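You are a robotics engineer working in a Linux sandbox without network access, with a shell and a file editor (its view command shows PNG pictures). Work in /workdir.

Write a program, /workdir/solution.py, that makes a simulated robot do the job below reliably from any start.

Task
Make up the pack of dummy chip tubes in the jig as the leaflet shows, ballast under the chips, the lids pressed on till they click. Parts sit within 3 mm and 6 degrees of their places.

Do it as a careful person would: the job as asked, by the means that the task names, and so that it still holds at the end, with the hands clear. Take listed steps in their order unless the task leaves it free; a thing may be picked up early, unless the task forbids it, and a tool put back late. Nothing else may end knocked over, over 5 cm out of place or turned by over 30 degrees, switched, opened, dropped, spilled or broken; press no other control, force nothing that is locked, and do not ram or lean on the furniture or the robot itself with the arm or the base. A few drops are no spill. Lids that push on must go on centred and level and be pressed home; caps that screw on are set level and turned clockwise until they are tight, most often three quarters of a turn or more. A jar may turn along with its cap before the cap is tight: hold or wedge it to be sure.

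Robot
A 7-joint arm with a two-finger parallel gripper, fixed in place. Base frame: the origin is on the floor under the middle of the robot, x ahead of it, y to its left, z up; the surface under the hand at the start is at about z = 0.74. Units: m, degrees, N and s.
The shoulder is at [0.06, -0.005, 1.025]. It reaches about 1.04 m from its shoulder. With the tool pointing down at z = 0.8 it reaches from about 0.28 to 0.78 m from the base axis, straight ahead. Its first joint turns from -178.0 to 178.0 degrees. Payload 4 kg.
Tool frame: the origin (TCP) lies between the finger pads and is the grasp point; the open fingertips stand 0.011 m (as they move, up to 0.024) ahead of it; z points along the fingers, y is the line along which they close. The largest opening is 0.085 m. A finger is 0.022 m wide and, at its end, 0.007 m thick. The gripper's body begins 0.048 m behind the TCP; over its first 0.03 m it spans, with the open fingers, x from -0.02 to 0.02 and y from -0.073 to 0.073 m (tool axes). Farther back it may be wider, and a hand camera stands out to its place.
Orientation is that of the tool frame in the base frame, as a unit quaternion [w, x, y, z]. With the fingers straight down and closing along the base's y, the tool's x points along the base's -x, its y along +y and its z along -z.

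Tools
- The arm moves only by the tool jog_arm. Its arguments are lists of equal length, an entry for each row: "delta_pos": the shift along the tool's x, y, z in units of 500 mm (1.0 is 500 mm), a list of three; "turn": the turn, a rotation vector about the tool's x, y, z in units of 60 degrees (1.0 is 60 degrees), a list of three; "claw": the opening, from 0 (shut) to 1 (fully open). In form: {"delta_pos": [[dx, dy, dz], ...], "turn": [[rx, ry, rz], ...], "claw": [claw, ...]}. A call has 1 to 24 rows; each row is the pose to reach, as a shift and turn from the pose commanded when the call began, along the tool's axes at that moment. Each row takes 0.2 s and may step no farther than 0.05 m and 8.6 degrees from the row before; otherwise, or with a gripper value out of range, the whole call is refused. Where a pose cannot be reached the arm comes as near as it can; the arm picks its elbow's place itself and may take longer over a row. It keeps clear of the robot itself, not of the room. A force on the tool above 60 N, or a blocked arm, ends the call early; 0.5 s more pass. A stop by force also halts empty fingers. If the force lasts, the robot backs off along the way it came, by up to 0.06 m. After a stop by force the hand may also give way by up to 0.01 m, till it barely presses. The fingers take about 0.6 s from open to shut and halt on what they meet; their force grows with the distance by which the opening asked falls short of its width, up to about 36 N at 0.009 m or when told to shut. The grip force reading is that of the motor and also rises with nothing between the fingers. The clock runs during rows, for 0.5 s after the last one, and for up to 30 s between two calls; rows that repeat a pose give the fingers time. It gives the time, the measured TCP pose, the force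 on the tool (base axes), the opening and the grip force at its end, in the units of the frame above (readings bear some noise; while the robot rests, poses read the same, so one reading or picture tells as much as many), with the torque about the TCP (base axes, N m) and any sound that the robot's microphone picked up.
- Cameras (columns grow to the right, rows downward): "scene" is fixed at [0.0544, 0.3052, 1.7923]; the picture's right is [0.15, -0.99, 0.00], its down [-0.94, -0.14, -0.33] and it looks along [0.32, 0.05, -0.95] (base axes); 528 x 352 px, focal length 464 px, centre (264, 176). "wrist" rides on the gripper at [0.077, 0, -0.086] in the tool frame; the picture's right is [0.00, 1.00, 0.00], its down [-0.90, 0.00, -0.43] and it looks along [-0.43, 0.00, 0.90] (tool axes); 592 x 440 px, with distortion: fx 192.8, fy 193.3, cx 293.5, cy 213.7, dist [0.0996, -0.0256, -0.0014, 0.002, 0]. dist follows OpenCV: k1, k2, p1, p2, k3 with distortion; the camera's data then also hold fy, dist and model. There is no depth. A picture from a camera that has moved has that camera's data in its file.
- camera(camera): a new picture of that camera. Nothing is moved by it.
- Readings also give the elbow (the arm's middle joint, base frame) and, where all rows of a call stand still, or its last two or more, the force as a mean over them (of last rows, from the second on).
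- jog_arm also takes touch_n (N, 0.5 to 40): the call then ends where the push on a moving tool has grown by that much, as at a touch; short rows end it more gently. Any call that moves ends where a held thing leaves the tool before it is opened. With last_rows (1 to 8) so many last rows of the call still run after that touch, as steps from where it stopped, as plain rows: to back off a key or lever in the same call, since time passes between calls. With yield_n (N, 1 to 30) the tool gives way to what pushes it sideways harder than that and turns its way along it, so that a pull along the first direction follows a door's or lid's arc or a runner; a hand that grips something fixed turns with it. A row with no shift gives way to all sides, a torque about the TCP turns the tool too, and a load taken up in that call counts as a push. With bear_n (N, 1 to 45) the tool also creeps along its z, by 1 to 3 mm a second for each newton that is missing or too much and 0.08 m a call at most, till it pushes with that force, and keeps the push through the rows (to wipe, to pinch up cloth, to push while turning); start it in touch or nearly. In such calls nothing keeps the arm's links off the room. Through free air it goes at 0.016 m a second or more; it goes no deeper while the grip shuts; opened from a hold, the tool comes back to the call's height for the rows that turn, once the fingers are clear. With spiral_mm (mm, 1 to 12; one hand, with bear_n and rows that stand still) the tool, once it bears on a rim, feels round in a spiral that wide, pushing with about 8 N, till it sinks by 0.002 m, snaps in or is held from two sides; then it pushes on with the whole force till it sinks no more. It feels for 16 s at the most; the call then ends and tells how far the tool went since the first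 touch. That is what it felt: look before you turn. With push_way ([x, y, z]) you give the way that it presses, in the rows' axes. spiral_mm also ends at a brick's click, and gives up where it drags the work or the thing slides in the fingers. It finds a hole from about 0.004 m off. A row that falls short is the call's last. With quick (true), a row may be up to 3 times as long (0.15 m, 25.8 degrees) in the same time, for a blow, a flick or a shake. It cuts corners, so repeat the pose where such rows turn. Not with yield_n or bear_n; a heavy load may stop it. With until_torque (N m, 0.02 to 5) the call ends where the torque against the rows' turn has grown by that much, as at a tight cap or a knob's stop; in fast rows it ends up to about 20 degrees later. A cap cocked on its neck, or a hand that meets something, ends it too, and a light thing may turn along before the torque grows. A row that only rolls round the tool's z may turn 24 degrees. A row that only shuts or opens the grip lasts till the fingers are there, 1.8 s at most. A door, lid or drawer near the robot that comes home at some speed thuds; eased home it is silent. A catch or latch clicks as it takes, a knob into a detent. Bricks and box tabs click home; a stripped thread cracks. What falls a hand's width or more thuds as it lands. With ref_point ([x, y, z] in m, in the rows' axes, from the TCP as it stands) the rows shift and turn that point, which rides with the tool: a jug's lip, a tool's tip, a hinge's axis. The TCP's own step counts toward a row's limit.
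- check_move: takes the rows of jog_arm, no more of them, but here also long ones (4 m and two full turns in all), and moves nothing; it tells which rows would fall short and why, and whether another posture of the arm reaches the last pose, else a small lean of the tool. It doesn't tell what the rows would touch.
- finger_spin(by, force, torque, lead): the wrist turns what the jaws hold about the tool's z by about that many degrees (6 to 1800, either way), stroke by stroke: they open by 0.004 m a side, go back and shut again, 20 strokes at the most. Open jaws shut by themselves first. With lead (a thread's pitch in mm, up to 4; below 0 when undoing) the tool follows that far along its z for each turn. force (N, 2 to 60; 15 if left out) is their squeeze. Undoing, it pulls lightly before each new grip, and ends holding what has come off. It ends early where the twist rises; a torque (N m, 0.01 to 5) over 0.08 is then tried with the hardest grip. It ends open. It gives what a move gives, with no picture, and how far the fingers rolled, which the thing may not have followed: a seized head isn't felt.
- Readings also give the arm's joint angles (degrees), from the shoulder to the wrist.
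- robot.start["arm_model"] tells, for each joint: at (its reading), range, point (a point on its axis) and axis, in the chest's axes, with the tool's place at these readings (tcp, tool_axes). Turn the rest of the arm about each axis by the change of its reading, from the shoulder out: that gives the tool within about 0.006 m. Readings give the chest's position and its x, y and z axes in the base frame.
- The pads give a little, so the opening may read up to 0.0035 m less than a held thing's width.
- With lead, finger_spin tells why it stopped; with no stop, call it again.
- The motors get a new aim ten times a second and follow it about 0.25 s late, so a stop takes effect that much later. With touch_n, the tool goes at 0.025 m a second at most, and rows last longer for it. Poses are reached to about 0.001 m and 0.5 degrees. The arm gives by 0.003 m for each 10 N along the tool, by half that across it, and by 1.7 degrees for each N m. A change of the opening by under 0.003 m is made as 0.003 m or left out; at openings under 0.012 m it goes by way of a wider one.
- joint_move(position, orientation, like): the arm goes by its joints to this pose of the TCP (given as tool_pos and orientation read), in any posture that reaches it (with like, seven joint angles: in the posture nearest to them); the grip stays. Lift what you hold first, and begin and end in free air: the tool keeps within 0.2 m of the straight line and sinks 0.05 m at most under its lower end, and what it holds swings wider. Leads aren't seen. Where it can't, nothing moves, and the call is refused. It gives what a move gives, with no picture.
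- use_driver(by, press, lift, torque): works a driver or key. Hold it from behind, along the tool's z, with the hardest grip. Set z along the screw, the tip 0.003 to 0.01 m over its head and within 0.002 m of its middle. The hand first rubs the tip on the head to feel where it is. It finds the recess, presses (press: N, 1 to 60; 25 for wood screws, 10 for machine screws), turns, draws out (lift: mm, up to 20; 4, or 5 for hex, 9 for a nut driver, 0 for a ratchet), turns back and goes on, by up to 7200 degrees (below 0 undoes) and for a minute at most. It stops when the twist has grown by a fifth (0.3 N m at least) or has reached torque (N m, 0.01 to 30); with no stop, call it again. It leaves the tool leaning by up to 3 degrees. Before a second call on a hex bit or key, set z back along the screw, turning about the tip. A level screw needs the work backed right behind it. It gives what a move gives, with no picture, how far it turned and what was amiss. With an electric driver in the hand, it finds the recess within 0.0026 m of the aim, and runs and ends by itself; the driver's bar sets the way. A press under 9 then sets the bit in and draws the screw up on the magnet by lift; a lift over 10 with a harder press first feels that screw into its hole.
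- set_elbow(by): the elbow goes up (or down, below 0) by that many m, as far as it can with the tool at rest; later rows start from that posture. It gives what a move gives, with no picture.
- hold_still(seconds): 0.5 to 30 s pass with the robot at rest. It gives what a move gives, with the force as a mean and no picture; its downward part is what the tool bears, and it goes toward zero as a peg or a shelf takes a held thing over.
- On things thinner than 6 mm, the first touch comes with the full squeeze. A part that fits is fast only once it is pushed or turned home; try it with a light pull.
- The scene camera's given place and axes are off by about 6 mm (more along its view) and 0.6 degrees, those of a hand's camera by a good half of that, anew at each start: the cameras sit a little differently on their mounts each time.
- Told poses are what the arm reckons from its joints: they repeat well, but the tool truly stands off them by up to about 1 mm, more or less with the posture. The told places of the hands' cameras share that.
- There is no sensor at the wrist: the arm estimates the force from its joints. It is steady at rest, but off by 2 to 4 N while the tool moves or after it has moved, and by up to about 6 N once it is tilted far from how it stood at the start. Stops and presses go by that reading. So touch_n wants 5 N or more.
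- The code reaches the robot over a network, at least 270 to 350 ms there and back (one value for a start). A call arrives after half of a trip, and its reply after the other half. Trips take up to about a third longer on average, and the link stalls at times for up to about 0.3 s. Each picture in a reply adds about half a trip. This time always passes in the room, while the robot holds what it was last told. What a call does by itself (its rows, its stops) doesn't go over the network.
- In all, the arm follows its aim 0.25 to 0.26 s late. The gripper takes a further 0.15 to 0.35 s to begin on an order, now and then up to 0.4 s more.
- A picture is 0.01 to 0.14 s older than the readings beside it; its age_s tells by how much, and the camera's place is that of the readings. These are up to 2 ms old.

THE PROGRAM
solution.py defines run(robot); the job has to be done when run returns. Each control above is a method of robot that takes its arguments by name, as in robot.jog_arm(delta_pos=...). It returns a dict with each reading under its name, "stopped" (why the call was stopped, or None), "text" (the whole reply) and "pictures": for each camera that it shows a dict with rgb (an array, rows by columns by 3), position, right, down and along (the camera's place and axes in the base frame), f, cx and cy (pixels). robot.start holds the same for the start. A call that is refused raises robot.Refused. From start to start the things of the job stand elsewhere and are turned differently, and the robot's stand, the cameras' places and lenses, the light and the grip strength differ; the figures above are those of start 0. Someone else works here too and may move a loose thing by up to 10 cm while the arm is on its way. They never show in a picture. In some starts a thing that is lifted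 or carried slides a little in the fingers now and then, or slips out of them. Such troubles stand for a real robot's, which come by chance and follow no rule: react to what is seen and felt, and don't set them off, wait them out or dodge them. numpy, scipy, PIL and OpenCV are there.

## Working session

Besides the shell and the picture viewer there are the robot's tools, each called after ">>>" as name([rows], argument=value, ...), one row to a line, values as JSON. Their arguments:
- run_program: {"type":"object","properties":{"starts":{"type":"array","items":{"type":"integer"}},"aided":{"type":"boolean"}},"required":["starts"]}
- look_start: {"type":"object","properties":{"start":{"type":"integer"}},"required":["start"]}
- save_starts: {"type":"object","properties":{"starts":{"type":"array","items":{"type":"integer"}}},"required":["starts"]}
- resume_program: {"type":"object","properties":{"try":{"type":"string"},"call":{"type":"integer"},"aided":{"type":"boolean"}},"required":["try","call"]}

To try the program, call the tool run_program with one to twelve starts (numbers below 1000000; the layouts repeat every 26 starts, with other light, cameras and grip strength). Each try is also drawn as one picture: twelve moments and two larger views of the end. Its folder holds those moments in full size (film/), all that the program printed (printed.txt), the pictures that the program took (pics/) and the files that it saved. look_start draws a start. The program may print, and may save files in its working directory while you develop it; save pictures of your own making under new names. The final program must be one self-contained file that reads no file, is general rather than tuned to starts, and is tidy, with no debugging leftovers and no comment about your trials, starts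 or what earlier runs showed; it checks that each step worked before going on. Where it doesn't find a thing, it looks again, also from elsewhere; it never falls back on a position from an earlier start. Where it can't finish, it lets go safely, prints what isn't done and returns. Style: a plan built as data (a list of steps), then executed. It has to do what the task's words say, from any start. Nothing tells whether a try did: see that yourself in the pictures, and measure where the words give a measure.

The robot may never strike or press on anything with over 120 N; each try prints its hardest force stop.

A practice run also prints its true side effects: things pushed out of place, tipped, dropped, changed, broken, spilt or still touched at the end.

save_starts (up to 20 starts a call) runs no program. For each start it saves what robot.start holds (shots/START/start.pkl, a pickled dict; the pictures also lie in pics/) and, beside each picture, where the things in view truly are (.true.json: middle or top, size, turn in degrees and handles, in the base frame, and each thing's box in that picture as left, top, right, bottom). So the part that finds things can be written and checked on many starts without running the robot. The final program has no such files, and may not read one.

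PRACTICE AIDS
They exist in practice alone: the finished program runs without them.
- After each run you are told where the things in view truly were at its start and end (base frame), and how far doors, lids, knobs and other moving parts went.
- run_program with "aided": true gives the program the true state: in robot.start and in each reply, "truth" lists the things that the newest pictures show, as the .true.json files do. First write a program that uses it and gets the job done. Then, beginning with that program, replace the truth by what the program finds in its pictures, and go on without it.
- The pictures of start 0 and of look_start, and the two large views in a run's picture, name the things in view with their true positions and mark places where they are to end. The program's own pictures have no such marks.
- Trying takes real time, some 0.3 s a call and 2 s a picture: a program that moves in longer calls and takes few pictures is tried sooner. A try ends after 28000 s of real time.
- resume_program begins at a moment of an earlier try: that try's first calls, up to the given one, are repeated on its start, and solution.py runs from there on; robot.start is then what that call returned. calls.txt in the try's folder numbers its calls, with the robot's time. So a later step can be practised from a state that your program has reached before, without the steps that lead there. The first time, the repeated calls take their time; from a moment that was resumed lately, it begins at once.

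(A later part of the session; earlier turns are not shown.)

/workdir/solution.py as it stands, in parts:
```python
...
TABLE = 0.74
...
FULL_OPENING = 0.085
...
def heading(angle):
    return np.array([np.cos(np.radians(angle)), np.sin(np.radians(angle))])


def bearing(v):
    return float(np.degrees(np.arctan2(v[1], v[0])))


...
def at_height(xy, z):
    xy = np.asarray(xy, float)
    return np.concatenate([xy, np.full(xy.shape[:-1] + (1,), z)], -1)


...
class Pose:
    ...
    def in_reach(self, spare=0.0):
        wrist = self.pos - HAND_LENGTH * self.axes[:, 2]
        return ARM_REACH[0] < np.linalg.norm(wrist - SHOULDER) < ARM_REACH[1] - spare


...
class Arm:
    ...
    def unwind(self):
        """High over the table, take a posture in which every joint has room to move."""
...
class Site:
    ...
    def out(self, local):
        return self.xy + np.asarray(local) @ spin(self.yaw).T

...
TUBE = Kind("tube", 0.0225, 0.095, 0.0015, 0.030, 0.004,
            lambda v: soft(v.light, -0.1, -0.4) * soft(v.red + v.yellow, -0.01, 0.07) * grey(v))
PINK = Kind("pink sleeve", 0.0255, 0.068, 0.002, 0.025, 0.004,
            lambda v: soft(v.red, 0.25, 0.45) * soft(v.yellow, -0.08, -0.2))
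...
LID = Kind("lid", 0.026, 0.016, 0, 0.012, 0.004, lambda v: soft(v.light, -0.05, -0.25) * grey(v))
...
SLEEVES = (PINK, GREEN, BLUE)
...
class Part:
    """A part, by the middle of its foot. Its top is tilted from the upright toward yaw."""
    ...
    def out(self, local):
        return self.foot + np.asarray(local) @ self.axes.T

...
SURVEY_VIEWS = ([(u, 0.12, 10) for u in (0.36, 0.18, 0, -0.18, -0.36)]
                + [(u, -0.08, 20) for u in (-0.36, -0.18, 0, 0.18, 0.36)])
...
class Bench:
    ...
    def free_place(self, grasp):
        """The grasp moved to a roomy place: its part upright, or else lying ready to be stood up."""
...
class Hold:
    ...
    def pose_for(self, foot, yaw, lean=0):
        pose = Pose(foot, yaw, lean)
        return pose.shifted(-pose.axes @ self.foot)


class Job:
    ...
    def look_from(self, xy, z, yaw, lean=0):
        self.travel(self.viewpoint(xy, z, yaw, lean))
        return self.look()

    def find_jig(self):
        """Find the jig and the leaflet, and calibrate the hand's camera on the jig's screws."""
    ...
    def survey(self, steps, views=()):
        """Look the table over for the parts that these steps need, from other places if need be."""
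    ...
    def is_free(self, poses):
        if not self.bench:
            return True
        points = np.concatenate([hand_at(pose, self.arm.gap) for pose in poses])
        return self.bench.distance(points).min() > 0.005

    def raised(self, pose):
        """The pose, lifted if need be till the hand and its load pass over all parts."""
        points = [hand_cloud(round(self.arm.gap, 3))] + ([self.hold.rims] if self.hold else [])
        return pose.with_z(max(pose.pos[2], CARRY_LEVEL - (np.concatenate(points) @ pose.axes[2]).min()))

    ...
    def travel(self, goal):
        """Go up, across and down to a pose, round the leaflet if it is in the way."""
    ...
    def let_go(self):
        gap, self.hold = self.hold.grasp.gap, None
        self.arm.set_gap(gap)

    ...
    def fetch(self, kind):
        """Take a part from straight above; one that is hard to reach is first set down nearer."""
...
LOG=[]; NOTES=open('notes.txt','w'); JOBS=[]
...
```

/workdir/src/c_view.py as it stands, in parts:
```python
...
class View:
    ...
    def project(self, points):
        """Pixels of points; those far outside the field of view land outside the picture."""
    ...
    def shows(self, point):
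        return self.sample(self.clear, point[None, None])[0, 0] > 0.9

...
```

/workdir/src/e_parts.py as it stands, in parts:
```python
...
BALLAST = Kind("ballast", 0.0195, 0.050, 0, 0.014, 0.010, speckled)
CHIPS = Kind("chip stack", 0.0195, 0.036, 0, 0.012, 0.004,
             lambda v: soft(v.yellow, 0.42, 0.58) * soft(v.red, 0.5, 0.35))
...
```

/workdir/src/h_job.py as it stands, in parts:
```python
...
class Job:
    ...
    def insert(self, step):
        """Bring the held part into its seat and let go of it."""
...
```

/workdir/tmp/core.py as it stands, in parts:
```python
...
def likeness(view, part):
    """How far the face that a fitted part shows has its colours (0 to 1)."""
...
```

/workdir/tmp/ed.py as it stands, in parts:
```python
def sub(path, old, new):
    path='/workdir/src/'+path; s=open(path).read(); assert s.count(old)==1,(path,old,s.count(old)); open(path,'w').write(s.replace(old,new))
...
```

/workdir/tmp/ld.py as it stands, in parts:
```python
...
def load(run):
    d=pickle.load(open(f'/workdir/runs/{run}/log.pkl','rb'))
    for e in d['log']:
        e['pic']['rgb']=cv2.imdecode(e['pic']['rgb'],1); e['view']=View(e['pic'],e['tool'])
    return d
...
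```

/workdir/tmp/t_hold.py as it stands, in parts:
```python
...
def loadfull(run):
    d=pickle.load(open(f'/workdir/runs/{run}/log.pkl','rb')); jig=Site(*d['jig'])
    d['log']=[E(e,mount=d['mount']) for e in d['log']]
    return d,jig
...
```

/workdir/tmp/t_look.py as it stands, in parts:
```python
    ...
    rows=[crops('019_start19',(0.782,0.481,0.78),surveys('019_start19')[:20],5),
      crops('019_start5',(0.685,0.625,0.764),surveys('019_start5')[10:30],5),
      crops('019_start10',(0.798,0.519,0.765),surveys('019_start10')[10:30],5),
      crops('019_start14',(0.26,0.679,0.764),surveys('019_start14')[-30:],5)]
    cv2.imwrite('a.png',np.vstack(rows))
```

```bash
cd /workdir && cat src/h_job.py src/z_dev.py; cat tmp/ed.py tmp/ld.py tmp/t_hold.py tmp/ev.sh tmp/g.py mk.sh
```

```text
# ---------------------------------------------------------------- the work

@dataclass(frozen=True)
class Hold:
    """A part in the fingers: its foot in the tool frame, and the view of it as it was gripped."""
    grasp: Grasp
    foot: np.ndarray
    view: View

    @property
    def kind(self):
        return self.grasp.part.kind

    @cached_property
    def rims(self):
        """Points round both ends of the part, in the tool frame."""
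        ends = [arc(self.kind.radius, z, range(0, 360, 45)) for z in (0, self.kind.height)]
        return self.foot + np.concatenate(ends) @ Pose(0, 0, self.grasp.lean).axes

    def pose_for(self, foot, yaw, lean=0):
        pose = Pose(foot, yaw, lean)
        return pose.shifted(-pose.axes @ self.foot)


class Job:
    def __init__(self, robot):
        self.robot, self.arm = robot, Arm(robot)
        self.mount, self.bench, self.hold = np.zeros(6), None, None

    # -------- looking

    def look(self):
        picture = self.robot.camera(camera="wrist")["pictures"]["wrist"]
        view = View(picture, self.arm.pos, self.arm.read["opening"], self.mount)
        return view.balance(self.bench.jig) if self.bench else view

    def viewpoint(self, xy, z, yaw, lean=0):
        """A pose with the camera as nearly over xy as the arm's reach and the leaflet allow."""
        for back, rise, more in product(np.arange(0, 0.4, 0.02), (0, 0.04, 0.08), (0, 10, 20)):
            pose = self.raised(Pose(at_height(xy - back * heading(bearing(xy)), z + rise), yaw, lean + more))
            pose = pose.shifted(-at_height((pose.axes @ CAMERA_AT)[:2], 0))
            if pose.in_reach() and self.is_free([pose]):
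                return pose
        raise Trouble("there is no place to look from")

    def look_from(self, xy, z, yaw, lean=0):
        self.travel(self.viewpoint(xy, z, yaw, lean))
        return self.look()

    def find_jig(self):
        """Find the jig and the leaflet, and calibrate the hand's camera on the jig's screws."""
        pictures = self.robot.start["pictures"]
        spotted = [spot_jig(View(pictures["scene"])),
                   spot_jig(View(pictures["wrist"], np.array(self.robot.start["tool_pos"])))]
        for turn in (30, 60, 0, -30, 90, -60):
            self.arm.move(Pose(at_height(0.55 * heading(turn), HIGH), turn, 20), rest=3)
            spotted.append(spot_jig(self.look()))
            score, jig = max(spotted, key=lambda item: item[0])
            if score < 0.65:
                continue
            views = []
            self.arm.move(Pose(at_height(jig.out([0, 0.1]), HIGH), jig.yaw - 90))
            for u, v, z, turn, lean in JIG_VIEWS:
                self.arm.move(self.viewpoint(jig.out([u, v]), z, jig.yaw + turn, lean), rest=3)
                views.append(self.look())
            result = calibrate(views, jig)
            if result:
                self.mount, jig = result
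                for view in views:
                    view.remount(self.mount)
                self.bench = Bench(jig, spot_sheet([view.balance(jig) for view in views], jig))
                return views
            spotted = []
            self.arm.move(self.arm.aim.with_z(HIGH))
        raise Trouble("the jig was not found")

    def survey(self, steps, views=()):
        """Look the table over for the parts that these steps need, from other places if need be."""
        views, wanted = list(views), Counter(step.kind for step in steps)
        for shift, turn in ((0, 0), (0.09, 50), (-0.09, -50)):
            for u, v, lean in SURVEY_VIEWS:
                xy = self.bench.jig.out([u + shift, v + shift / 2])
                views.append(self.look_from(xy, 0.96, bearing(xy) + turn, lean))
            self.bench.learn(views, wanted)
            self.note("survey", len(self.bench.loose), len(steps))
            if not self.bench.lacks(wanted):
                return
            views = views[-len(SURVEY_VIEWS):]

    # -------- moving

    def is_free(self, poses):
        if not self.bench:
            return True
        points = np.concatenate([hand_at(pose, self.arm.gap) for pose in poses])
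        return self.bench.distance(points).min() > 0.005

    def raised(self, pose):
        """The pose, lifted if need be till the hand and its load pass over all parts."""
        points = [hand_cloud(round(self.arm.gap, 3))] + ([self.hold.rims] if self.hold else [])
        return pose.with_z(max(pose.pos[2], CARRY_LEVEL - (np.concatenate(points) @ pose.axes[2]).min()))

    def go(self, poses):
        arrived = self.arm.follow(poses)
        self.feel_hold()
        if not arrived:
            raise Mishap(self.arm.read["stopped"] or "the arm fell short")

    def travel(self, goal):
        """Go up, across and down to a pose, round the leaflet if it is in the way."""
        start = self.arm.aim
        up, over = self.raised(start), self.raised(goal)
        for back, rise in product(np.arange(0, 0.3, 0.04), (0, 0.06)):
            stops = [up] + [pose.shifted(at_height(-back * heading(bearing(pose.pos)), rise))
                            for pose in (up, over) if back or rise] + [over]
            across = [self.raised(pose) for a, b in zip(stops, stops[1:]) for pose in line(a, b, 0.036)]
            if self.is_free(across):
                return self.go(line(start, up, 0.025) + across + line(over, goal) + [goal] * 3)
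        raise Trouble("there is no free way for the hand")

    def lower(self, drop, step=0.005, touch=8):
        """Go straight down; True if something stopped the tool on the way."""
        return not self.arm.move(self.arm.aim.shifted(-drop * UP), step, touch_n=touch)

    # -------- holding

    def grips(self):
        """Whether something keeps the fingers from the opening asked."""
        return self.arm.read["opening"] > self.arm.gap + 0.0007

    def feel_hold(self):
        if self.hold and not self.grips():
            name = self.hold.kind.name
            self.let_go()
            raise Mishap(f"the {name} slipped out of the fingers")

    def check_hold(self, view):
        """Make sure that the held part has not moved in the fingers."""
        hold = self.hold
        slide, match = slide_between(hold.view, view, hold.grasp.part)
        self.note("hold", slide * 1000, match)
        if match < 0.2 or abs(slide) > 0.002:
            self.hold = replace(hold, foot=hold.foot + (0, 0, slide * (match > 0.2)))
            raise Mishap(f"the {hold.kind.name} has moved in the fingers")

    def held_foot(self):
        return self.arm.pos + self.arm.axes @ self.hold.foot

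    def grab(self, grasp):
        """Look at the part from close by and shut the fingers on it."""
        arm, bench, kind = self.arm, self.bench, grasp.part.kind
        arm.gap = grasp.gap
        self.travel(self.raised(grasp.pose))
        part, match = fit_upright([self.look()], grasp.part, 0.008, turn=5 * (kind is CARRIER))
        self.note("see", kind.name, match, part.foot - grasp.part.foot)
        if match < 0.2:
            raise Mishap(f"the {kind.name} is not where it was")
        bench.loose[bench.loose.index(grasp.part)] = part
        grasp = replace(grasp, part=part)
        pose = grasp.pose
        above = pose.with_z(arm.aim.pos[2])
        self.go(line(arm.aim, above) + [above])
        if self.lower(above.pos[2] - pose.pos[2]):
            raise Mishap(f"the hand met something on its way to the {kind.name}")
        self.go([pose] * 2)
        arm.heard = ""
        arm.set_gap(2 * kind.radius - kind.squeeze)
        if "crack" in arm.heard:
            arm.set_gap(grasp.gap)
            raise Trouble(f"the {kind.name} cracked in the fingers")
        view = self.look()
        seen, match = fit_upright([view], part, 0.012)
        offset = abs((seen.xy - part.xy) @ heading(pose.yaw))
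        self.note("held", offset * 1000, match, arm.read["opening"], arm.read["gripper_force"])
        too_wide = arm.read["opening"] > 2 * kind.radius + 0.002
        if not self.grips() or too_wide or (grasp.is_straight and match > 0.25 and offset > 0.005):
            arm.set_gap(grasp.gap)
            raise Mishap(f"the fingers missed the {kind.name}")
        bench.loose.remove(part)
        foot = (part.foot - arm.pos) @ arm.axes
        foot[1] = ((part.foot - pose.pos) @ pose.axes)[1]
        self.hold = Hold(grasp, foot, view)

    def let_go(self):
        gap, self.hold = self.hold.grasp.gap, None
        self.arm.set_gap(gap)

    def set_down(self):
        """Put the held part on a free place."""
        for _ in range(4):
            place = self.bench.free_place(self.hold.grasp)
            self.note("set_down", place.part.xy, place.part.tilt, place.pose.twist, place.pose.lean, self.bench.rate(place))
            pose = self.hold.pose_for(place.part.foot, place.pose.yaw, place.pose.lean)
            self.travel(self.raised(pose))
            if not self.lower(self.arm.aim.pos[2] - pose.pos[2] - 0.02):
                self.lower(0.024, 0.003)
            self.feel_hold()
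            if self.arm.pos[2] < pose.pos[2] + 0.013:
                self.let_go()
                return self.bench.loose.append(place.part)
            self.bench.shun(place.part.xy)
        raise Trouble(f"the {self.hold.kind.name} could not be set down")

    def fetch(self, kind):
        """Take a part from straight above; one that is hard to reach is first set down nearer."""
        for _ in range(5):
            grasp = self.bench.best_grasp([part for part in self.bench.loose if part.kind is kind])
            if not grasp:
                raise Mishap(f"no {kind.name} was found that the hand can take")
            self.note("grasp", kind.name, grasp.part.xy, grasp.pose.twist, grasp.pose.lean, grasp.pose.roll, grasp.lean, grasp.gap, self.bench.rate(grasp))
            self.grab(grasp)
            if grasp.is_straight:
                return
            self.set_down()
        raise Mishap(f"the {kind.name} could not be taken from above")

    # -------- fitting

    def place_of(self, step):
        jig = self.bench.jig
        return Part(step.kind, at_height(jig.out([step.socket * PITCH, 0]), step.seat), jig.yaw)

    def mouth(self, view, socket):
        """The middle of a tube's mouth."""
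        tube = self.place_of(Step(TUBE, socket, JIG_TOP, SOCKET_FLOOR))
        seen, match = fit_upright([view], tube, 0.004)
        self.note("tube", (seen.xy - tube.xy) * 1000, match)
        return seen.xy if match > 0.2 else tube.xy

    def sight(self, step):
        """Where the held part has to go in, and the tool's yaw for it."""
        place = self.place_of(step)
        view = self.look_from(place.xy, TABLE, place.yaw + step.turn)
        self.check_hold(view)
        if step.kind is CARRIER:
            mouths = np.array([self.mouth(view, socket) for socket in SOCKETS])
            return mouths.mean(0), bearing(mouths[0] - mouths[-1]) + step.turn
        return place.xy if step.kind is TUBE else self.mouth(view, step.socket), place.yaw

    def insert(self, step):
        """Bring the held part into its seat and let go of it."""
        arm = self.arm
        middle, yaw = self.sight(step)
        self.travel(self.hold.pose_for(at_height(middle, step.rim + 0.012), yaw))
        for nudge in NUDGES:
            for height in (0.007, 0.003):
                miss = at_height(middle + nudge, step.rim + height) - self.held_foot()
                self.go([arm.aim.shifted(miss)] * 4)
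            touched = self.lower(0.012, 0.0015)
            self.note("entry", touched, (self.held_foot() - at_height(middle, step.rim)) * 1000, arm.read["wrist_force"])
            self.feel_hold()
            self.check_hold(self.look())
            if self.held_foot()[2] < step.rim - 0.005:
                break
            self.go([arm.aim.shifted(0.006 * UP)] * 2)
        else:
            raise Mishap(f"the {step} does not go into its place")
        drop = self.held_foot()[2] - step.seat + 0.004
        if step.falls:
            drop = min(drop, arm.pos[2] - tip_ahead(arm.read["opening"]) - TUBE_TOP - 0.002)
        touched = self.lower(drop, 0.004)
        self.note("down", touched, (self.held_foot() - at_height(middle, step.seat)) * 1000, arm.read["wrist_force"])
        self.let_go()

    def press(self, lid):
        """Press a lid home with the fingertips, harder if it does not snap."""
        arm = self.arm
        top = lid.foot + (LID.height + tip_ahead(0.02)) * UP
        self.travel(Pose(top + 0.012 * UP, lid.yaw))
        arm.set_gap(0.02)
        for force in (28, 40):
            self.go([replace(arm.aim, pos=top + 0.005 * UP)] * 3)
            self.lower(0.008 + force / 1200, 0.0014, force)
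            self.note("press", arm.heard, arm.pos - top, arm.read["wrist_force"])
            self.go(line(arm.aim, arm.aim.with_z(top[2] + 0.012), 0.01))
            if "snap" in arm.heard or "click" in arm.heard:
                return
        raise Mishap("it did not snap on")

    def is_fitted(self, step):
        """Whether pictures from the side and from above show the step's part in its place."""
        place = self.place_of(step)
        self.arm.gap = max(self.arm.gap, 0.06)
        for yaw in (place.yaw + step.turn, place.yaw - 90 - step.turn):
            views = [self.look_from(place.xy + aside * heading(yaw), 0.9, yaw) for aside in (0.075, 0)]
            seen, match = fit_upright(views, place, 0.003, rise=0.012)
            self.note("fitted", str(step), (seen.foot - place.foot) * 1000, match, [round(likeness(view, place), 2) for view in views])
            inside = step.kind in (BALLAST, CHIPS)
            seated = inside or (match > 0.2 and abs(seen.foot[2] - step.seat) < 0.006)
            if seated and max(likeness(view, place) for view in views) > 0.3:
                return True
        return False

    # -------- the whole job

    def recover(self, todo):
        """Get ready to try the next step again; True if its part is in its place after all."""
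        if self.arm.cramped:
            self.arm.unwind()
        if self.hold:
            self.set_down()
        elif self.is_fitted(todo[0]):
            return True
        else:
            self.survey(todo)
        return False

    def do_next(self, todo):
        step = todo[0]
        for attempt in range(7):
            try:
                if not (attempt and self.recover(todo)):
                    self.fetch(step.kind)
                    self.insert(step)
                    if not self.is_fitted(step):
                        raise Trouble(f"the {step} is not seen in its place")
                if step.kind is LID:
                    self.press(self.place_of(step))
                return
            except Mishap as mishap:
                print(f"{step}: {mishap}")
                self.note("MISHAP", mishap)
        raise Trouble(f"the {step} failed time after time")

    def work_off(self, todo):
        """Do the steps in their order, taking each off the list when it is done."""
        self.arm.unwind()
        self.survey(todo, self.find_jig())
        while todo:
            self.do_next(todo)
            self.bench.fitted.append(self.place_of(todo.pop(0)))

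    def withdraw(self):
        """Put down what is held and lift the hand clear."""
        with suppress(Trouble, Mishap):
            if self.hold:
                self.set_down()
        self.arm.move(self.arm.aim.with_z(max(self.arm.aim.pos[2], 0.95)), 0.025)
        self.arm.move(self.arm.aim.with_z(HIGH))

    def note(self, *words):
        pass


def run(robot):
    job, todo = Job(robot), list(PLAN)
    try:
        job.work_off(todo)
    except (Trouble, Mishap, robot.Refused) as trouble:
        print(f"Stopped: {trouble}. Not done: {', '.join(map(str, todo))}.")
    else:
        print("The pack is made up.")
    job.withdraw()


import pickle, sys, traceback
np.set_printoptions(suppress=True, precision=4, linewidth=170)
LOG=[]; NOTES=open('notes.txt','w'); JOBS=[]
def _note(self,*w):
    print('t%.0f'%self.arm.read['time_s'],*[round(x,4) if isinstance(x,float) else x for x in w],file=NOTES,flush=True)
Job.note=_note
def _look(self):
    if not JOBS: JOBS.append(self)
    r=self.robot.camera(camera='wrist'); p=r['pictures']['wrist']; h=self.hold
    f=sys._getframe(1)
    while f.f_code.co_name in ('look_from','<listcomp>'): f=f.f_back
    g=f.f_locals.get('grasp'); st=f.f_locals.get('step')
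    LOG.append(dict(tag=f.f_code.co_name,t=self.arm.read['time_s'],pic={**p,'rgb':cv2.imencode('.png',p['rgb'])[1]},tool=self.arm.pos,truth=r.get('truth'),gap=self.arm.read['opening'],joints=self.arm.read.get('joint angles'),
        hold=h and (h.kind.name,h.foot,h.grasp.lean,h.grasp.pose.yaw,h.grasp.part.yaw),grasp=g and (g.part.kind.name,g.part.foot,g.part.yaw,g.pose.yaw,g.lean,g.part.tilt),step=st and (st.kind.name,st.socket)))
    self.note('pic',len(LOG)-1,LOG[-1]['tag'])
    view=View(p,self.arm.pos,self.arm.read['opening'],self.mount)
    return view.balance(self.bench.jig) if self.bench else view
Job.look=_look
_follow=Arm.follow
def follow(self,poses,**o):
    h=self.heard; p0=self.pos
    ok=_follow(self,poses,**o)
    if not ok and 'as much as was asked' not in (self.read['stopped'] or '') or self.heard[len(h):] not in ('','snap'):
        print('t%.0f'%self.read['time_s'],'STOP/HEARD',(self.read['stopped'] or '')[:60],self.heard[len(h):],p0,self.pos,self.read['opening'],file=NOTES,flush=True)
    return ok
Arm.follow=follow
_run=run
def run(robot):
    try: _run(robot)
    except Exception: traceback.print_exc(file=sys.stdout)
    j=JOBS[0]
    pickle.dump(dict(log=LOG,mount=j.mount,jig=j.bench and (j.bench.jig.xy,j.bench.jig.yaw),sheet=j.bench and (j.bench.sheet.xy,j.bench.sheet.yaw)),open('log.pkl','wb'))
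def sub(path, old, new):
    path='/workdir/src/'+path; s=open(path).read(); assert s.count(old)==1,(path,old,s.count(old)); open(path,'w').write(s.replace(old,new))
def between(path, a, b, new):
    path='/workdir/src/'+path; s=open(path).read(); i=s.index(a); j=s.index(b,i) if b else len(s); open(path,'w').write(s[:i]+new+s[j:])
import sys,glob,json,pickle,time; sys.path.insert(0,'/workdir')
import numpy as np, cv2
src=''.join(open(f).read() for f in sorted(glob.glob('/workdir/src/[a-y]_*.py')))
open('/workdir/tmp/core.py','w').write(src)
sys.path.insert(0,'/workdir/tmp')
from core import *
def load(run):
    d=pickle.load(open(f'/workdir/runs/{run}/log.pkl','rb'))
    for e in d['log']:
        e['pic']['rgb']=cv2.imdecode(e['pic']['rgb'],1); e['view']=View(e['pic'],e['tool'])
    return d
SURV=[f'009_start{s}' for s in (0,1,3,5,7,12,14,15,17,18,21,25)]
def truth(run):
    s=int(run.split('start')[1])%26
    return json.load(open(f'/workdir/shots/{s}/pics/000_scene.true.json'))['things']
np.set_printoptions(suppress=True,precision=3,linewidth=170)
def prep(run):
    d=load(run); m,xy,yaw=pickle.load(open('/workdir/tmp/cal.pkl','rb'))[run]; jig=Site(xy,yaw)
    V=[e['view'] for e in d['log']]
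    for v in V:
        v.remount(m); v.balance(jig)
    T={}
    for t in truth(run)+[t for e in d['log'] for t in e['truth'] or []]:
        T[(t['name'],round(t['centre'][0],2),round(t['centre'][1],2))]=t
    U=[]
    for t in T.values():
        if not any(u['name']==t['name'] and np.hypot(*(np.array(u['centre'])-t['centre'])[:2])<0.03 for u in U): U.append(t)
    return V,jig,U
from ld import *
KINDS={k.name:k for k in (TUBE,PINK,GREEN,BLUE,BALLAST,CHIPS,LID,CARRIER)}
class E(dict):
    def __missing__(e,k):
        if k=='rgb': return cv2.imdecode(e['pic']['rgb'],1)
        return View({**e['pic'],'rgb':e['rgb']},e['tool'],e['gap'],e['mount'])
def loadfull(run):
    d=pickle.load(open(f'/workdir/runs/{run}/log.pkl','rb')); jig=Site(*d['jig'])
    d['log']=[E(e,mount=d['mount']) for e in d['log']]
    return d,jig
def fit(e):
    view=e['view']; name,foot,lean,gy,py=e['hold']; kind=KINDS[name]
    turn = Pose(0, gy, lean).axes.T @ Part(kind,foot,py).axes
    def place(points, pose):
        tilt = Rotation.from_euler("y", pose[2], degrees=True).as_matrix()
        local = (foot + points @ turn.T) @ tilt.T + (pose[0], 0, pose[1])
        return view.tool_pos + local @ view.tool_axes.T
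    eye = ((view.origin - view.tool_pos) @ view.tool_axes - foot) @ turn
    pose, match = fit_edges([view], lambda _: edges(kind, eye), place, (0.008, 0.008, 8))
    tilt = Rotation.from_euler("y", pose[2], degrees=True).as_matrix()
    f=tilt@foot+(pose[0],0,pose[1])-foot
    return np.r_[f[0]*1000,f[2]*1000,pose[2]],match
if __name__=='__main__':
    R={}
    for run in ['010_start0','010_start3']+[f'011_start{s}' for s in (1,2,6,8,9)]:
        d,jig=loadfull(run); L=d['log']
        for i,e in enumerate(L[:-1]):
            if e['tag']=='grab' and e['hold'] and L[i+1]['hold']:
                a,ma=fit(e); b,mb=fit(L[i+1])
                R.setdefault(e['hold'][0].split()[-1],[]).append((run,i,e['hold'][2],a,b-a,round(ma,2),round(mb,2)))
    for k,rows in R.items():
        print(k,len(rows))
        D=np.array([r[4] for r in rows]); A=np.array([r[3] for r in rows])
        print('  abs med',np.median(A,0),'sd',A.std(0),' diff med',np.median(D,0),'mad',1.5*np.median(np.abs(D),0),'match',np.percentile([r[5:7] for r in rows],[0,10,50]))
        for r in rows:
            if (np.abs(r[4])>(1,1.5,1.5)).any(): print('   ',*r)
# summary of events per run dir
for d in "$@"; do echo "== $d: $(tr '\n' ';' < $d/printed.txt | cut -c1-500)"; grep -a 'STOP' $d/notes.txt | cut -c1-220; done
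import sys, cv2, numpy as np
out=sys.argv[1]; cols=int(sys.argv[2]); sc=float(sys.argv[3])
ims=[cv2.imread(f) for f in sys.argv[4:]]
for im,f in zip(ims,sys.argv[4:]): cv2.putText(im,f.split('/')[-1][:-4],(3,14),0,0.45,(0,0,255),1)
h=max(i.shape[0] for i in ims); w=max(i.shape[1] for i in ims)
ims=[cv2.copyMakeBorder(i,0,h-i.shape[0],0,w-i.shape[1],0) for i in ims]
while len(ims)%cols: ims.append(ims[0]*0)
im=np.vstack([np.hstack(ims[i:i+cols]) for i in range(0,len(ims),cols)])
cv2.imwrite(out,cv2.resize(im,None,fx=sc,fy=sc,interpolation=cv2.INTER_CUBIC if sc>1 else cv2.INTER_AREA))
cd /workdir; cat src/[a-z]_*.py > solution.py; python3 -m py_compile solution.py; python3 -m pyflakes solution.py 2>/dev/null; wc -l solution.py
```

```bash
cd /workdir && python3 - <<'E'
import sys; sys.path.insert(0,'tmp')
from ed import *
sub('h_job.py','''            inside = step.kind in (BALLAST, CHIPS)
            seated = inside or (match > 0.2 and abs(seen.foot[2] - step.seat) < 0.006)
            if seated and max(likeness(view, place) for view in views) > 0.3:
                return True
''','''            if step.kind in (BALLAST, CHIPS):
                if likeness(views[1], place) > 0.8:
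                    return True
            elif (match > 0.25 and abs(seen.foot[2] - step.seat) < 0.006
                  and max(likeness(view, place) for view in views) > 0.3):
                return True
''')
E
sh mk.sh; grep -ah fitted runs/019_*/notes.txt | awk '{print $3}' | sort | uniq -c; python3 - <<'E'
import glob,re
import numpy as np
R={}
for f in glob.glob('/workdir/runs/01[89]_*/notes.txt'):
    for l in open(f,errors='ignore'):
        if ' fitted ' in l:
            m=re.match(r't\d+ fitted (.*?) \(.*?\[(.*?)\] ([\d.]+) \[(.*)\]',l)
            if not m: print(l); break
            k=m.group(1).split()[-1]
            R.setdefault(k,[]).append((float(m.group(3)),*[float(x) for x in m.group(4).split(',')],float(m.group(2).split()[2]),f.split('/')[-2]))
for k,v in R.items():
    a=np.array([r[:4] for r in v]); print(k,len(v)); print(np.round(np.percentile(a,[0,5,25,50,100],axis=0),2))
E
```

```text
1310 solution.py
      5 100
      4 101
      3 102
      3 103
      2 104
      3 105
      3 106
      2 107
      2 108
      3 109
      4 110
      5 111
      5 112
      3 113
      2 114
      2 115
      2 116
      3 117
      3 118
      2 119
      1 120
      1 121
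      1 122
      1 123
      1 124
      2 125
      2 126
      1 127
      3 132
      3 133
      3 134
      3 135
      2 136
      2 137
      2 138
      2 139
      2 144
      2 145
      1 146
      1 147
      1 150
      1 151
      1 156
      1 157
      1 166
      1 167
      3 168
      3 169
      2 170
      2 171
      1 178
      1 179
      1 180
      1 181
      2 19
      1 193
      1 194
      1 195
      1 196
     11 20
      1 200
      1 201
      2 202
      2 203
      1 204
      1 205
     11 21
      1 212
      1 213
      1 214
      1 215
      2 22
      1 227
      1 228
      1 229
      1 230
      1 236
      1 237
      1 238
      1 239
      4 26
      5 27
      4 28
      4 29
      3 30
      2 31
      4 32
      4 33
      1 34
      1 35
      3 36
      3 37
      1 38
      1 39
      3 40
      3 41
      3 42
      3 43
      3 44
      4 45
      2 46
      1 47
      2 48
      3 49
      2 50
      2 51
      3 52
      2 53
      2 54
      2 55
      1 56
      3 57
      5 58
      4 59
      3 60
      2 61
      2 62
      2 63
      4 64
      5 65
      4 66
      3 67
      3 68
      3 69
      2 70
      3 71
      3 72
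      2 73
      2 74
      4 75
      5 76
      5 77
      5 78
      3 79
      1 80
      2 81
      3 82
      3 83
      3 84
      2 85
      1 86
      2 87
      3 88
      2 89
      1 90
      1 91
      2 92
      3 93
      3 94
      2 95
      2 96
      2 97
      3 98
      4 99
     21 ballast
      8 blue
      7 carrier
     21 chip
     31 green
     21 lid
     14 pink
     62 tube
tube 68
[[  0.14   0.     0.   -15.75]
 [  0.14   0.     0.   -13.96]
 [  0.16   0.     0.     0.6 ]
 [  0.41   0.9    0.05   0.9 ]
 [  0.5    1.     0.99  15.75]]
sleeve 59
[[ 0.41  0.    0.   -0.3 ]
 [ 0.41  0.    0.    0.  ]
 [ 0.44  0.    0.    0.75]
 [ 0.48  0.    0.    1.2 ]
 [ 0.6   0.72  0.81  3.3 ]]
ballast 27
[[ 0.29  0.48  0.   -0.3 ]
 [ 0.3   0.68  0.   -0.19]
 [ 0.32  0.74  0.61  1.05]
 [ 0.34  0.79  1.    1.8 ]
 [ 0.41  1.    1.   13.2 ]]
stack 27
[[  0.37   0.25   0.   -10.8 ]
 [  0.39   1.     0.    -9.93]
 [  0.4    1.     0.78  -5.4 ]
 [  0.42   1.     1.    -2.4 ]
 [  0.52   1.     1.    12.6 ]]
carrier 9
[[0.4  0.89 0.5  0.  ]
 [0.4  0.92 0.5  0.  ]
 [0.41 0.99 1.   0.3 ]
 [0.42 1.   1.   0.3 ]
 [0.54 1.   1.   1.5 ]]
lid 27
[[0.46 1.   0.   0.  ]
 [0.5  1.   0.   0.  ]
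 [0.53 1.   1.   0.6 ]
 [0.57 1.   1.   0.6 ]
 [0.64 1.   1.   1.8 ]]
```

>>> run_program(starts=[7,19], aided=true)

```text
start 7: the program ran to its end; ended at 841 s after 409 calls; force stops 0; side effects: none; picture: runs/020_start7/film.png
truly, at the start (base frame, m): plain tube middle [0.585, 0.528, 0.787], turned 1.0 degrees; pink sleeve middle [0.71, 0.21, 0.774], turned -158.0 degrees; ballast weight middle [0.64, -0.187, 0.765], turned -73.0 degrees; fake chip stack middle [0.713, 0.125, 0.758], turned 160.0 degrees; plain tube middle [0.726, 0.46, 0.787], turned 133.0 degrees; green sleeve middle [0.646, 0.354, 0.774], turned -174.0 degrees; ballast weight middle [0.711, 0.041, 0.765], turned -10.0 degrees; fake chip stack middle [0.718, -0.11, 0.758], turned -144.0 degrees; plain tube middle [0.457, 0.241, 0.787], turned 12.0 degrees; blue sleeve middle [0.451, 0.415, 0.774], turned 83.0 degrees; ballast weight middle [0.514, 0.007, 0.765], turned -121.0 degrees; fake chip stack middle [0.789, -0.133, 0.758], turned -101.0 degrees; tube carrier middle [0.545, 0.296, 0.754], turned -89.0 degrees; tube lid middle [0.501, -0.085, 0.748], turned -86.0 degrees; tube lid middle [0.523, -0.25, 0.748], turned -9.0 degrees; tube lid middle [0.586, -0.068, 0.748], turned 93.0 degrees
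truly, at the end (base frame, m): green sleeve middle [0.617, 0.181, 0.791], turned -142.0 degrees; blue sleeve middle [0.618, 0.106, 0.791], turned 101.0 degrees; tube carrier middle [0.618, 0.18, 0.839], turned -90.0 degrees; tube lid middle [0.618, 0.106, 0.839], turned -16.0 degrees; tube lid middle [0.617, 0.254, 0.839], turned 76.0 degrees; tube lid middle [0.618, 0.18, 0.839], turned 160.0 degrees; tube pack leaflet middle [0.886, 0.151, 0.873], turned -95.0 degrees
The pack is made up.

start 19: the program ran to its end; ended at 931 s after 447 calls; force stops 0; side effects: none; picture: runs/020_start19/film.png
truly, at the start (base frame, m): plain tube middle [0.499, 0.473, 0.787], turned -116.0 degrees; pink sleeve middle [0.588, 0.454, 0.774], turned 17.0 degrees; ballast weight middle [0.525, 0.035, 0.765], turned -94.0 degrees; fake chip stack middle [0.506, -0.078, 0.758], turned -42.0 degrees; plain tube middle [0.462, 0.363, 0.787], turned -68.0 degrees; green sleeve middle [0.782, 0.481, 0.774], turned 149.0 degrees; ballast weight middle [0.423, 0.11, 0.765], turned 111.0 degrees; fake chip stack middle [0.603, -0.21, 0.758], turned -44.0 degrees; plain tube middle [0.662, 0.557, 0.787], turned 122.0 degrees; blue sleeve middle [0.687, 0.364, 0.774], turned -103.0 degrees; ballast weight middle [0.784, -0.101, 0.765], turned 153.0 degrees; fake chip stack middle [0.718, -0.093, 0.758], turned 85.0 degrees; tube carrier middle [0.53, 0.202, 0.754], turned -85.0 degrees; tube lid middle [0.479, -0.202, 0.748], turned -158.0 degrees; tube lid middle [0.61, 0.002, 0.748], turned -129.0 degrees; tube lid middle [0.751, -0.234, 0.748], turned 83.0 degrees
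truly, at the end (base frame, m): pink sleeve middle [0.617, 0.255, 0.791], turned 39.0 degrees; green sleeve middle [0.618, 0.18, 0.791], turned 178.0 degrees; blue sleeve middle [0.618, 0.106, 0.791], turned -71.0 degrees; tube carrier middle [0.618, 0.179, 0.839], turned -90.0 degrees; tube lid middle [0.617, 0.255, 0.839], turned -76.0 degrees; tube lid middle [0.618, 0.18, 0.839], turned 20.0 degrees; tube lid middle [0.618, 0.106, 0.839], turned 161.0 degrees; tube pack leaflet middle [0.88, 0.166, 0.873], turned -81.0 degrees
The pack is made up.
```

```bash
cd /workdir && cat > tmp/show.py <<'E'
from t_hold import *
import sys
def crop(view, rgb, p, half=60, sc=3):
    u,v=view.project(np.array([p]))[0]
    M=np.array([[sc,0,(half-u)*sc],[0,sc,(half-v)*sc]],float)
    return cv2.warpAffine(rgb,M,(2*half*sc,2*half*sc),flags=cv2.INTER_CUBIC)
def mont(ims,cols,out):
    while len(ims)%cols: ims.append(ims[0]*0)
    cv2.imwrite(out,np.vstack([np.hstack(ims[i:i+cols]) for i in range(0,len(ims),cols)])[...,::-1])
if __name__=='__main__':
    ims=[]
    for run,p,rng in (('019_start5',(0.685,0.625,0.765),range(42,53)),('019_start10',(0.798,0.519,0.765),range(53,65)),('019_start14',(0.26,0.679,0.765),range(226,252)),('019_start17',(0.685,0.341,0.76),range(0,300))):
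        d,jig=loadfull(run); L=d['log']
        c=[]
        for i in rng:
            if i>=len(L): break
            e=L[i]
            if run.endswith('17') and not any('ballast' in t['name'] and np.hypot(t['centre'][0]-p[0],t['centre'][1]-p[1])<0.02 for t in e['truth'] or []): continue
            v=e['view']
            if v.shows(np.array(p)): c.append((np.linalg.norm(v.origin-p),i))
        c.sort()
        for dist,i in c[:4]:
            e=L[i]; im=crop(e['view'],e['rgb'],p).copy(); cv2.putText(im,f'{run} {i} {dist:.2f}',(3,14),0,0.45,(255,0,0),1); ims.append(im)
        while len(ims)%4: ims.append(ims[0]*0)
    mont(ims,4,'a.png')
E
cd tmp && python3 show.py; cat ../shots/0/pics/000_scene.true.json | python3 -c "
import json,sys
for t in json.load(sys.stdin)['things'][:6]: print(t)"; grep -a -m3 "fitted tube" ../runs/020_start7/notes.txt; grep -a 'fitted.*sleeve' ../runs/020_start*/notes.txt
```

```text
{'name': 'plain tube', 'centre': [0.233, 0.667, 0.787], 'size': [0.051, 0.051, 0.095], 'yaw': 154.0, 'tilt': 0, 'foot_top_z': [0.74, 0.835], 'box': [98, 209, 133, 240]}
{'name': 'pink sleeve', 'centre': [0.19, 0.388, 0.774], 'size': [0.051, 0.051, 0.068], 'yaw': 117.0, 'tilt': 0, 'foot_top_z': [0.74, 0.808], 'box': [225, 249, 251, 277]}
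{'name': 'ballast weight', 'centre': [0.597, 0.308, 0.765], 'size': [0.039, 0.039, 0.05], 'yaw': 108.0, 'tilt': 0, 'foot_top_z': [0.74, 0.79], 'box': [289, 92, 306, 115]}
{'name': 'fake chip stack', 'centre': [0.412, 0.3, 0.758], 'size': [0.039, 0.039, 0.036], 'yaw': 131.0, 'tilt': 0, 'foot_top_z': [0.74, 0.776], 'box': [283, 165, 300, 185]}
{'name': 'plain tube', 'centre': [0.437, 0.474, 0.787], 'size': [0.051, 0.051, 0.095], 'yaw': 173.0, 'tilt': 0, 'foot_top_z': [0.74, 0.835], 'box': [206, 133, 231, 168]}
{'name': 'green sleeve', 'centre': [0.199, 0.539, 0.774], 'size': [0.051, 0.051, 0.068], 'yaw': -156.0, 'tilt': 0, 'foot_top_z': [0.74, 0.808], 'box': [156, 234, 185, 263]}
t125 fitted tube (left) [0.    0.075 0.6  ] 0.4571 [0.98, 0.82]
t189 fitted tube (middle) [0.15 0.3  0.9 ] 0.4609 [0.98, 0.89]
t255 fitted tube (right) [-0.075  0.075  0.9  ] 0.452 [0.98, 0.9]
../runs/020_start19/notes.txt:t296 fitted pink sleeve (left) [0.675 0.75  1.2  ] 0.5032 [0.33, 0.0]
../runs/020_start19/notes.txt:t366 fitted green sleeve (middle) [1.575 0.375 0.6  ] 0.5538 [0.18, 0.0]
../runs/020_start19/notes.txt:t374 fitted green sleeve (middle) [0.45   0.3563 1.05  ] 0.5086 [0.73, 0.0]
../runs/020_start19/notes.txt:t442 fitted blue sleeve (right) [0.    0.375 1.5  ] 0.5793 [0.59, 0.0]
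../runs/020_start7/notes.txt:t297 fitted pink sleeve (left) [0.  0.6 1.2] 0.5611 [0.65, 0.0]
../runs/020_start7/notes.txt:t338 fitted green sleeve (middle) [0.075 0.225 0.6  ] 0.5711 [0.43, 0.0]
../runs/020_start7/notes.txt:t381 fitted blue sleeve (right) [0.45 0.3  0.9 ] 0.6155 [0.66, 0.0]
```

View /workdir/tmp/a.png

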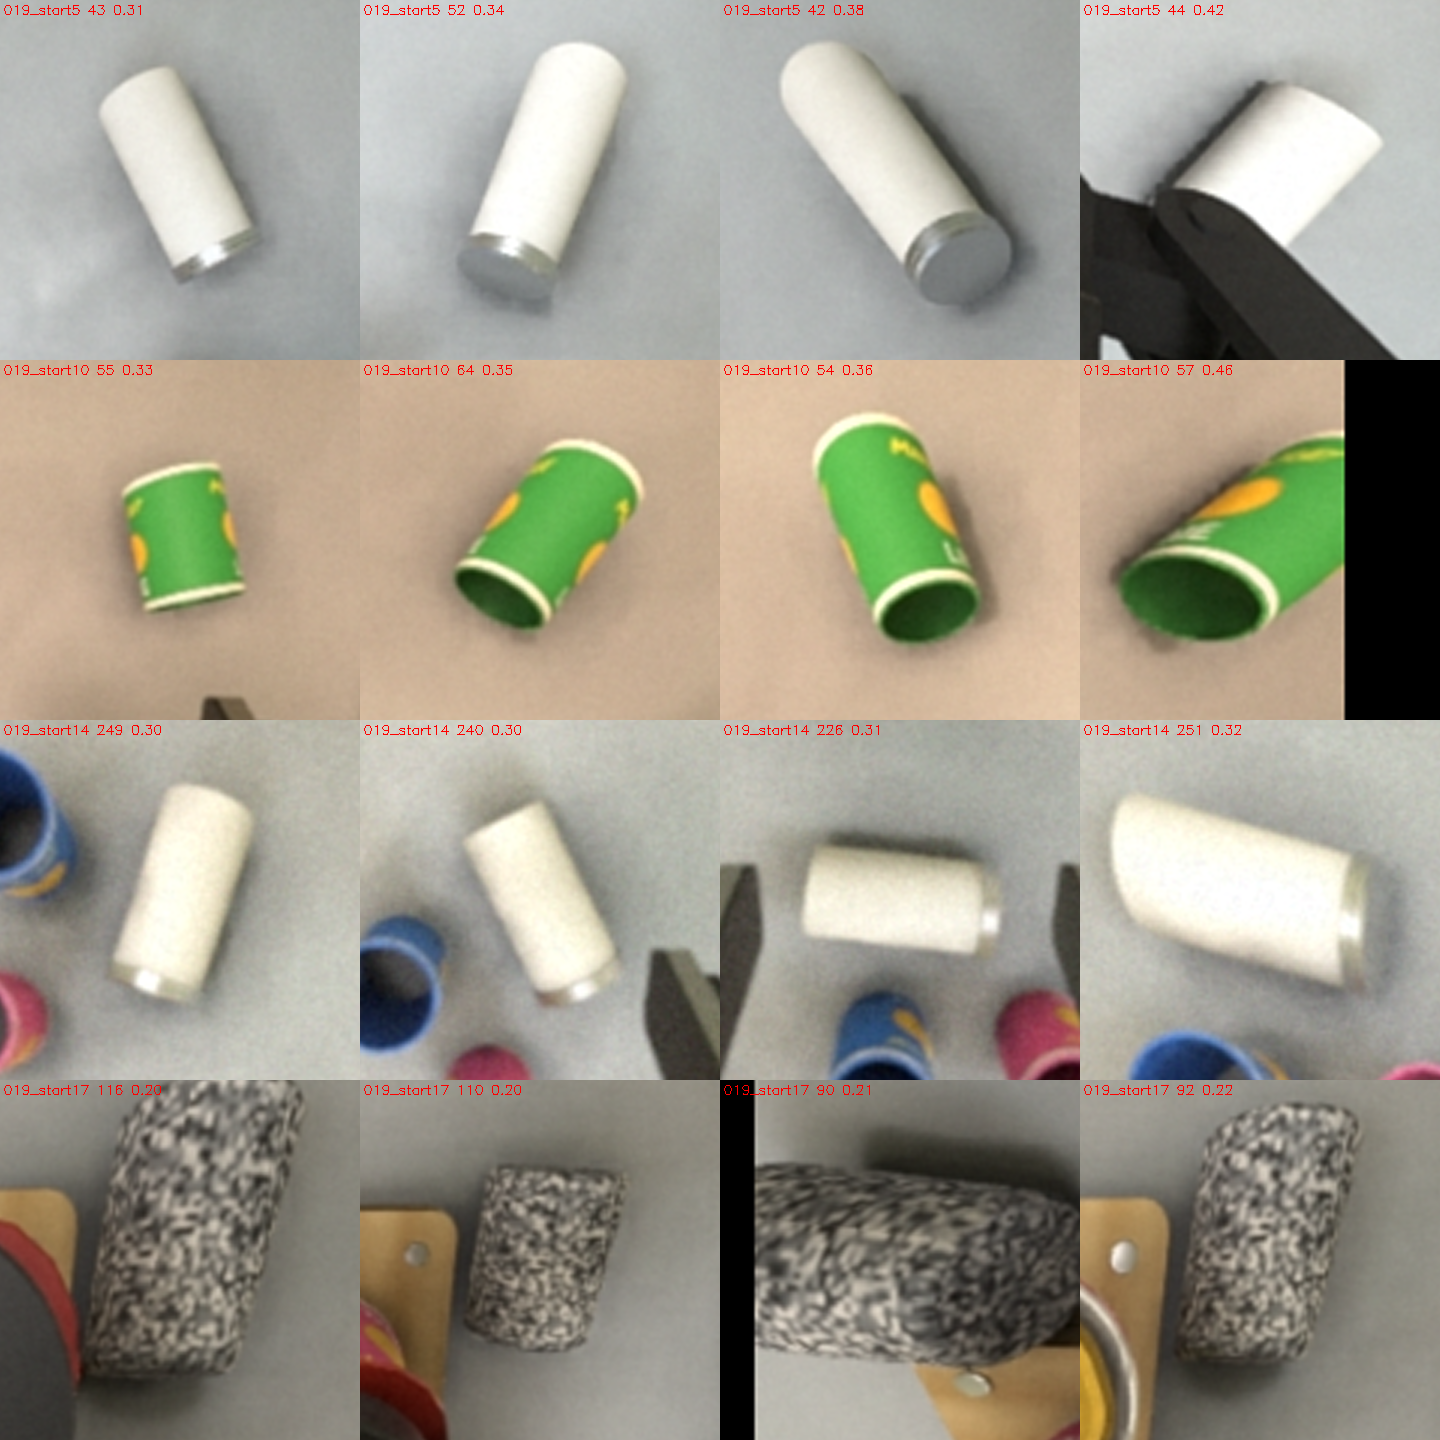

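```bash
cd /workdir && python3 tmp/g.py tmp/a.png 8 0.33 $(for s in $(seq 0 39); do echo shots/$s/pics/000_wrist.png; done); cat tmp/exp_head.py | head -40
```

```text
np.set_printoptions(suppress=True, precision=4, linewidth=170)
import json
def unwind(robot,arm):
    arm.move(arm.aim.with_z(1.1)); p=Pose(at_height(0.45*heading(25),1.1),25)
    q=np.roll(Rotation.from_matrix(p.axes).as_quat(),1)
    arm.read=robot.joint_move(position=p.pos.tolist(),orientation=q.tolist(),like=[25,15,0,85,0,80,0]); arm._take_pose_as_aim()
def goto_grip(arm,kind,xy,gap):
    p=grip_pose(Part(kind,at_height(xy,TABLE)),bearing(xy)+30,0); arm.gap=gap
    arm.move(arm.aim.with_z(0.9)); arm.move(p.with_z(0.9),rest=2); arm.move(p,0.01,rest=3)
```

View /workdir/tmp/a.png

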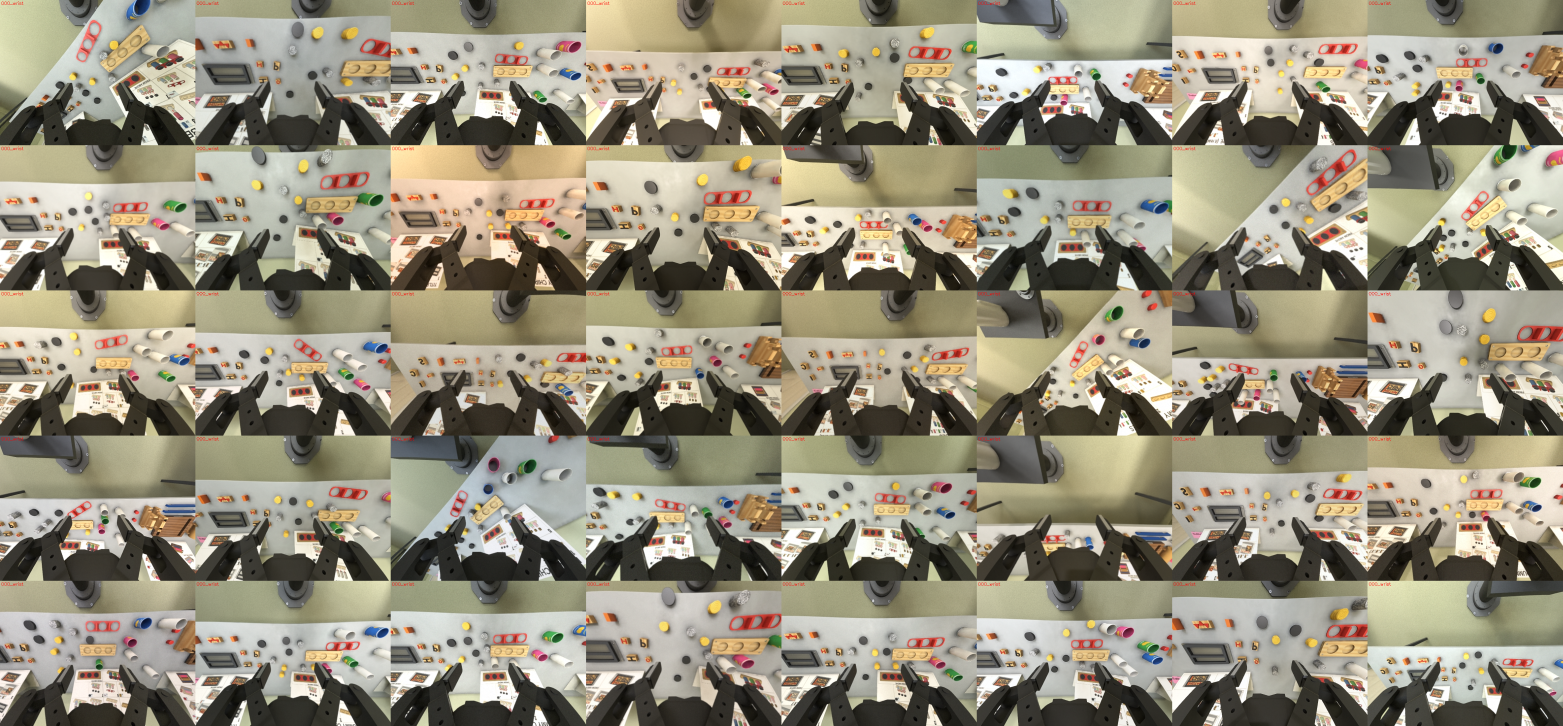

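```bash
cd /workdir/tmp && python3 - <<'E'
from t_hold import *
for run,i in (('019_start5',43),('019_start10',55),('019_start14',20),('019_start14',249),('019_start15',20),('019_start17',110)):
    d,jig=loadfull(run)
    print(run,[t for t in d['log'][i]['truth'] if t.get('tilt',0)>3])
E
cat > /workdir/tmp/exp_drop.py <<'E'

def work_off(self, todo):
    arm=self.arm
    arm.unwind(); self.survey(todo, self.find_jig())
    rng=np.random.default_rng(int(abs(self.robot.start['pictures']['scene']['position'][0])*1e7))
    b=self.bench
    for kind,over in ((TUBE,'jig'),(TUBE,None),(SLEEVES[rng.integers(3)],None),(BALLAST,None),(CHIPS,None),(LID,None)):
        try:
            self.fetch(kind)
            if over: xy=b.jig.out([rng.uniform(-0.1,0.1),rng.uniform(-0.02,0.02)]); z=0.79
            else: xy=b.free_place(self.hold.grasp).part.xy; z=0.80
            lean=rng.uniform(0,25) if over else rng.uniform(35,55)
            for k in range(50):
                pose=self.hold.pose_for(at_height(xy,z+0.04*(kind is LID)),bearing(xy)+rng.uniform(-120,120),lean)
                if pose.in_reach() and self.raised(pose).in_reach() and self.is_free([pose]): break
            self.travel(pose); self.let_go(); self.robot.hold_still(seconds=3)
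            b.loose.append(Part(PINK,at_height(xy,TABLE)))
            b.loose[-1]=Part(replace(PINK,radius=0.06,height=0.05),at_height(xy,TABLE))
        except (Mishap,Trouble) as m: print(kind.name,m)
    def survey2():
        for u, v, lean in SURVEY_VIEWS:
            xy = b.jig.out([u, v]); self.look_from(xy, 0.96, bearing(xy), lean)
    arm.gap=FULL_OPENING
    survey2()
    T={}
    for e in LOG[-10:]:
        for t in e['truth']:
            if t.get('tilt',0)>3 and 'leaflet' not in t['name']: T[(t['name'],round(t['centre'][0],2),round(t['centre'][1],2))]=t
    def close(t):
        c=np.array(t['centre'][:2])
        for a in (None,0,90,180,270):
            xy=c+(0 if a is None else 0.1*heading(bearing(c)+a))
            try: self.look_from(xy,0.88,bearing(xy),10); LOG[-1]['about']=t
            except (Mishap,Trouble) as m: print(m); arm.unwind()
    for t in T.values(): print(t); close(t)
Job.work_off=work_off
E
cd /workdir; cat src/[a-z]_*.py tmp/exp_drop.py > solution.py
```

```text
019_start5 [{'name': 'plain tube', 'centre': [0.685, 0.625, 0.764], 'size': [0.051, 0.051, 0.095], 'yaw': 156.0, 'tilt': 92, 'foot_top_z': [0.727, 0.801]}]
019_start10 [{'name': 'green sleeve', 'centre': [0.798, 0.519, 0.765], 'size': [0.051, 0.051, 0.068], 'yaw': 138.0, 'tilt': 90, 'foot_top_z': [0.735, 0.795]}]
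019_start14 [{'name': 'plain tube', 'centre': [0.422, 0.421, 0.779], 'size': [0.051, 0.051, 0.095], 'yaw': -155.0, 'tilt': 90, 'foot_top_z': [0.749, 0.809]}]
019_start14 [{'name': 'plain tube', 'centre': [0.437, 0.411, 0.78], 'size': [0.051, 0.051, 0.095], 'yaw': -158.0, 'tilt': 92, 'foot_top_z': [0.749, 0.811]}, {'name': 'plain tube', 'centre': [0.26, 0.679, 0.764], 'size': [0.051, 0.051, 0.095], 'yaw': 7.0, 'tilt': 92, 'foot_top_z': [0.733, 0.795]}]
019_start15 [{'name': 'plain tube', 'centre': [0.259, 0.539, 0.8], 'size': [0.051, 0.051, 0.095], 'yaw': 25.0, 'tilt': 13, 'foot_top_z': [0.747, 0.852]}]
019_start17 [{'name': 'ballast weight', 'centre': [0.685, 0.341, 0.76], 'size': [0.039, 0.039, 0.05], 'yaw': 177.0, 'tilt': 90, 'foot_top_z': [0.736, 0.783]}]
```

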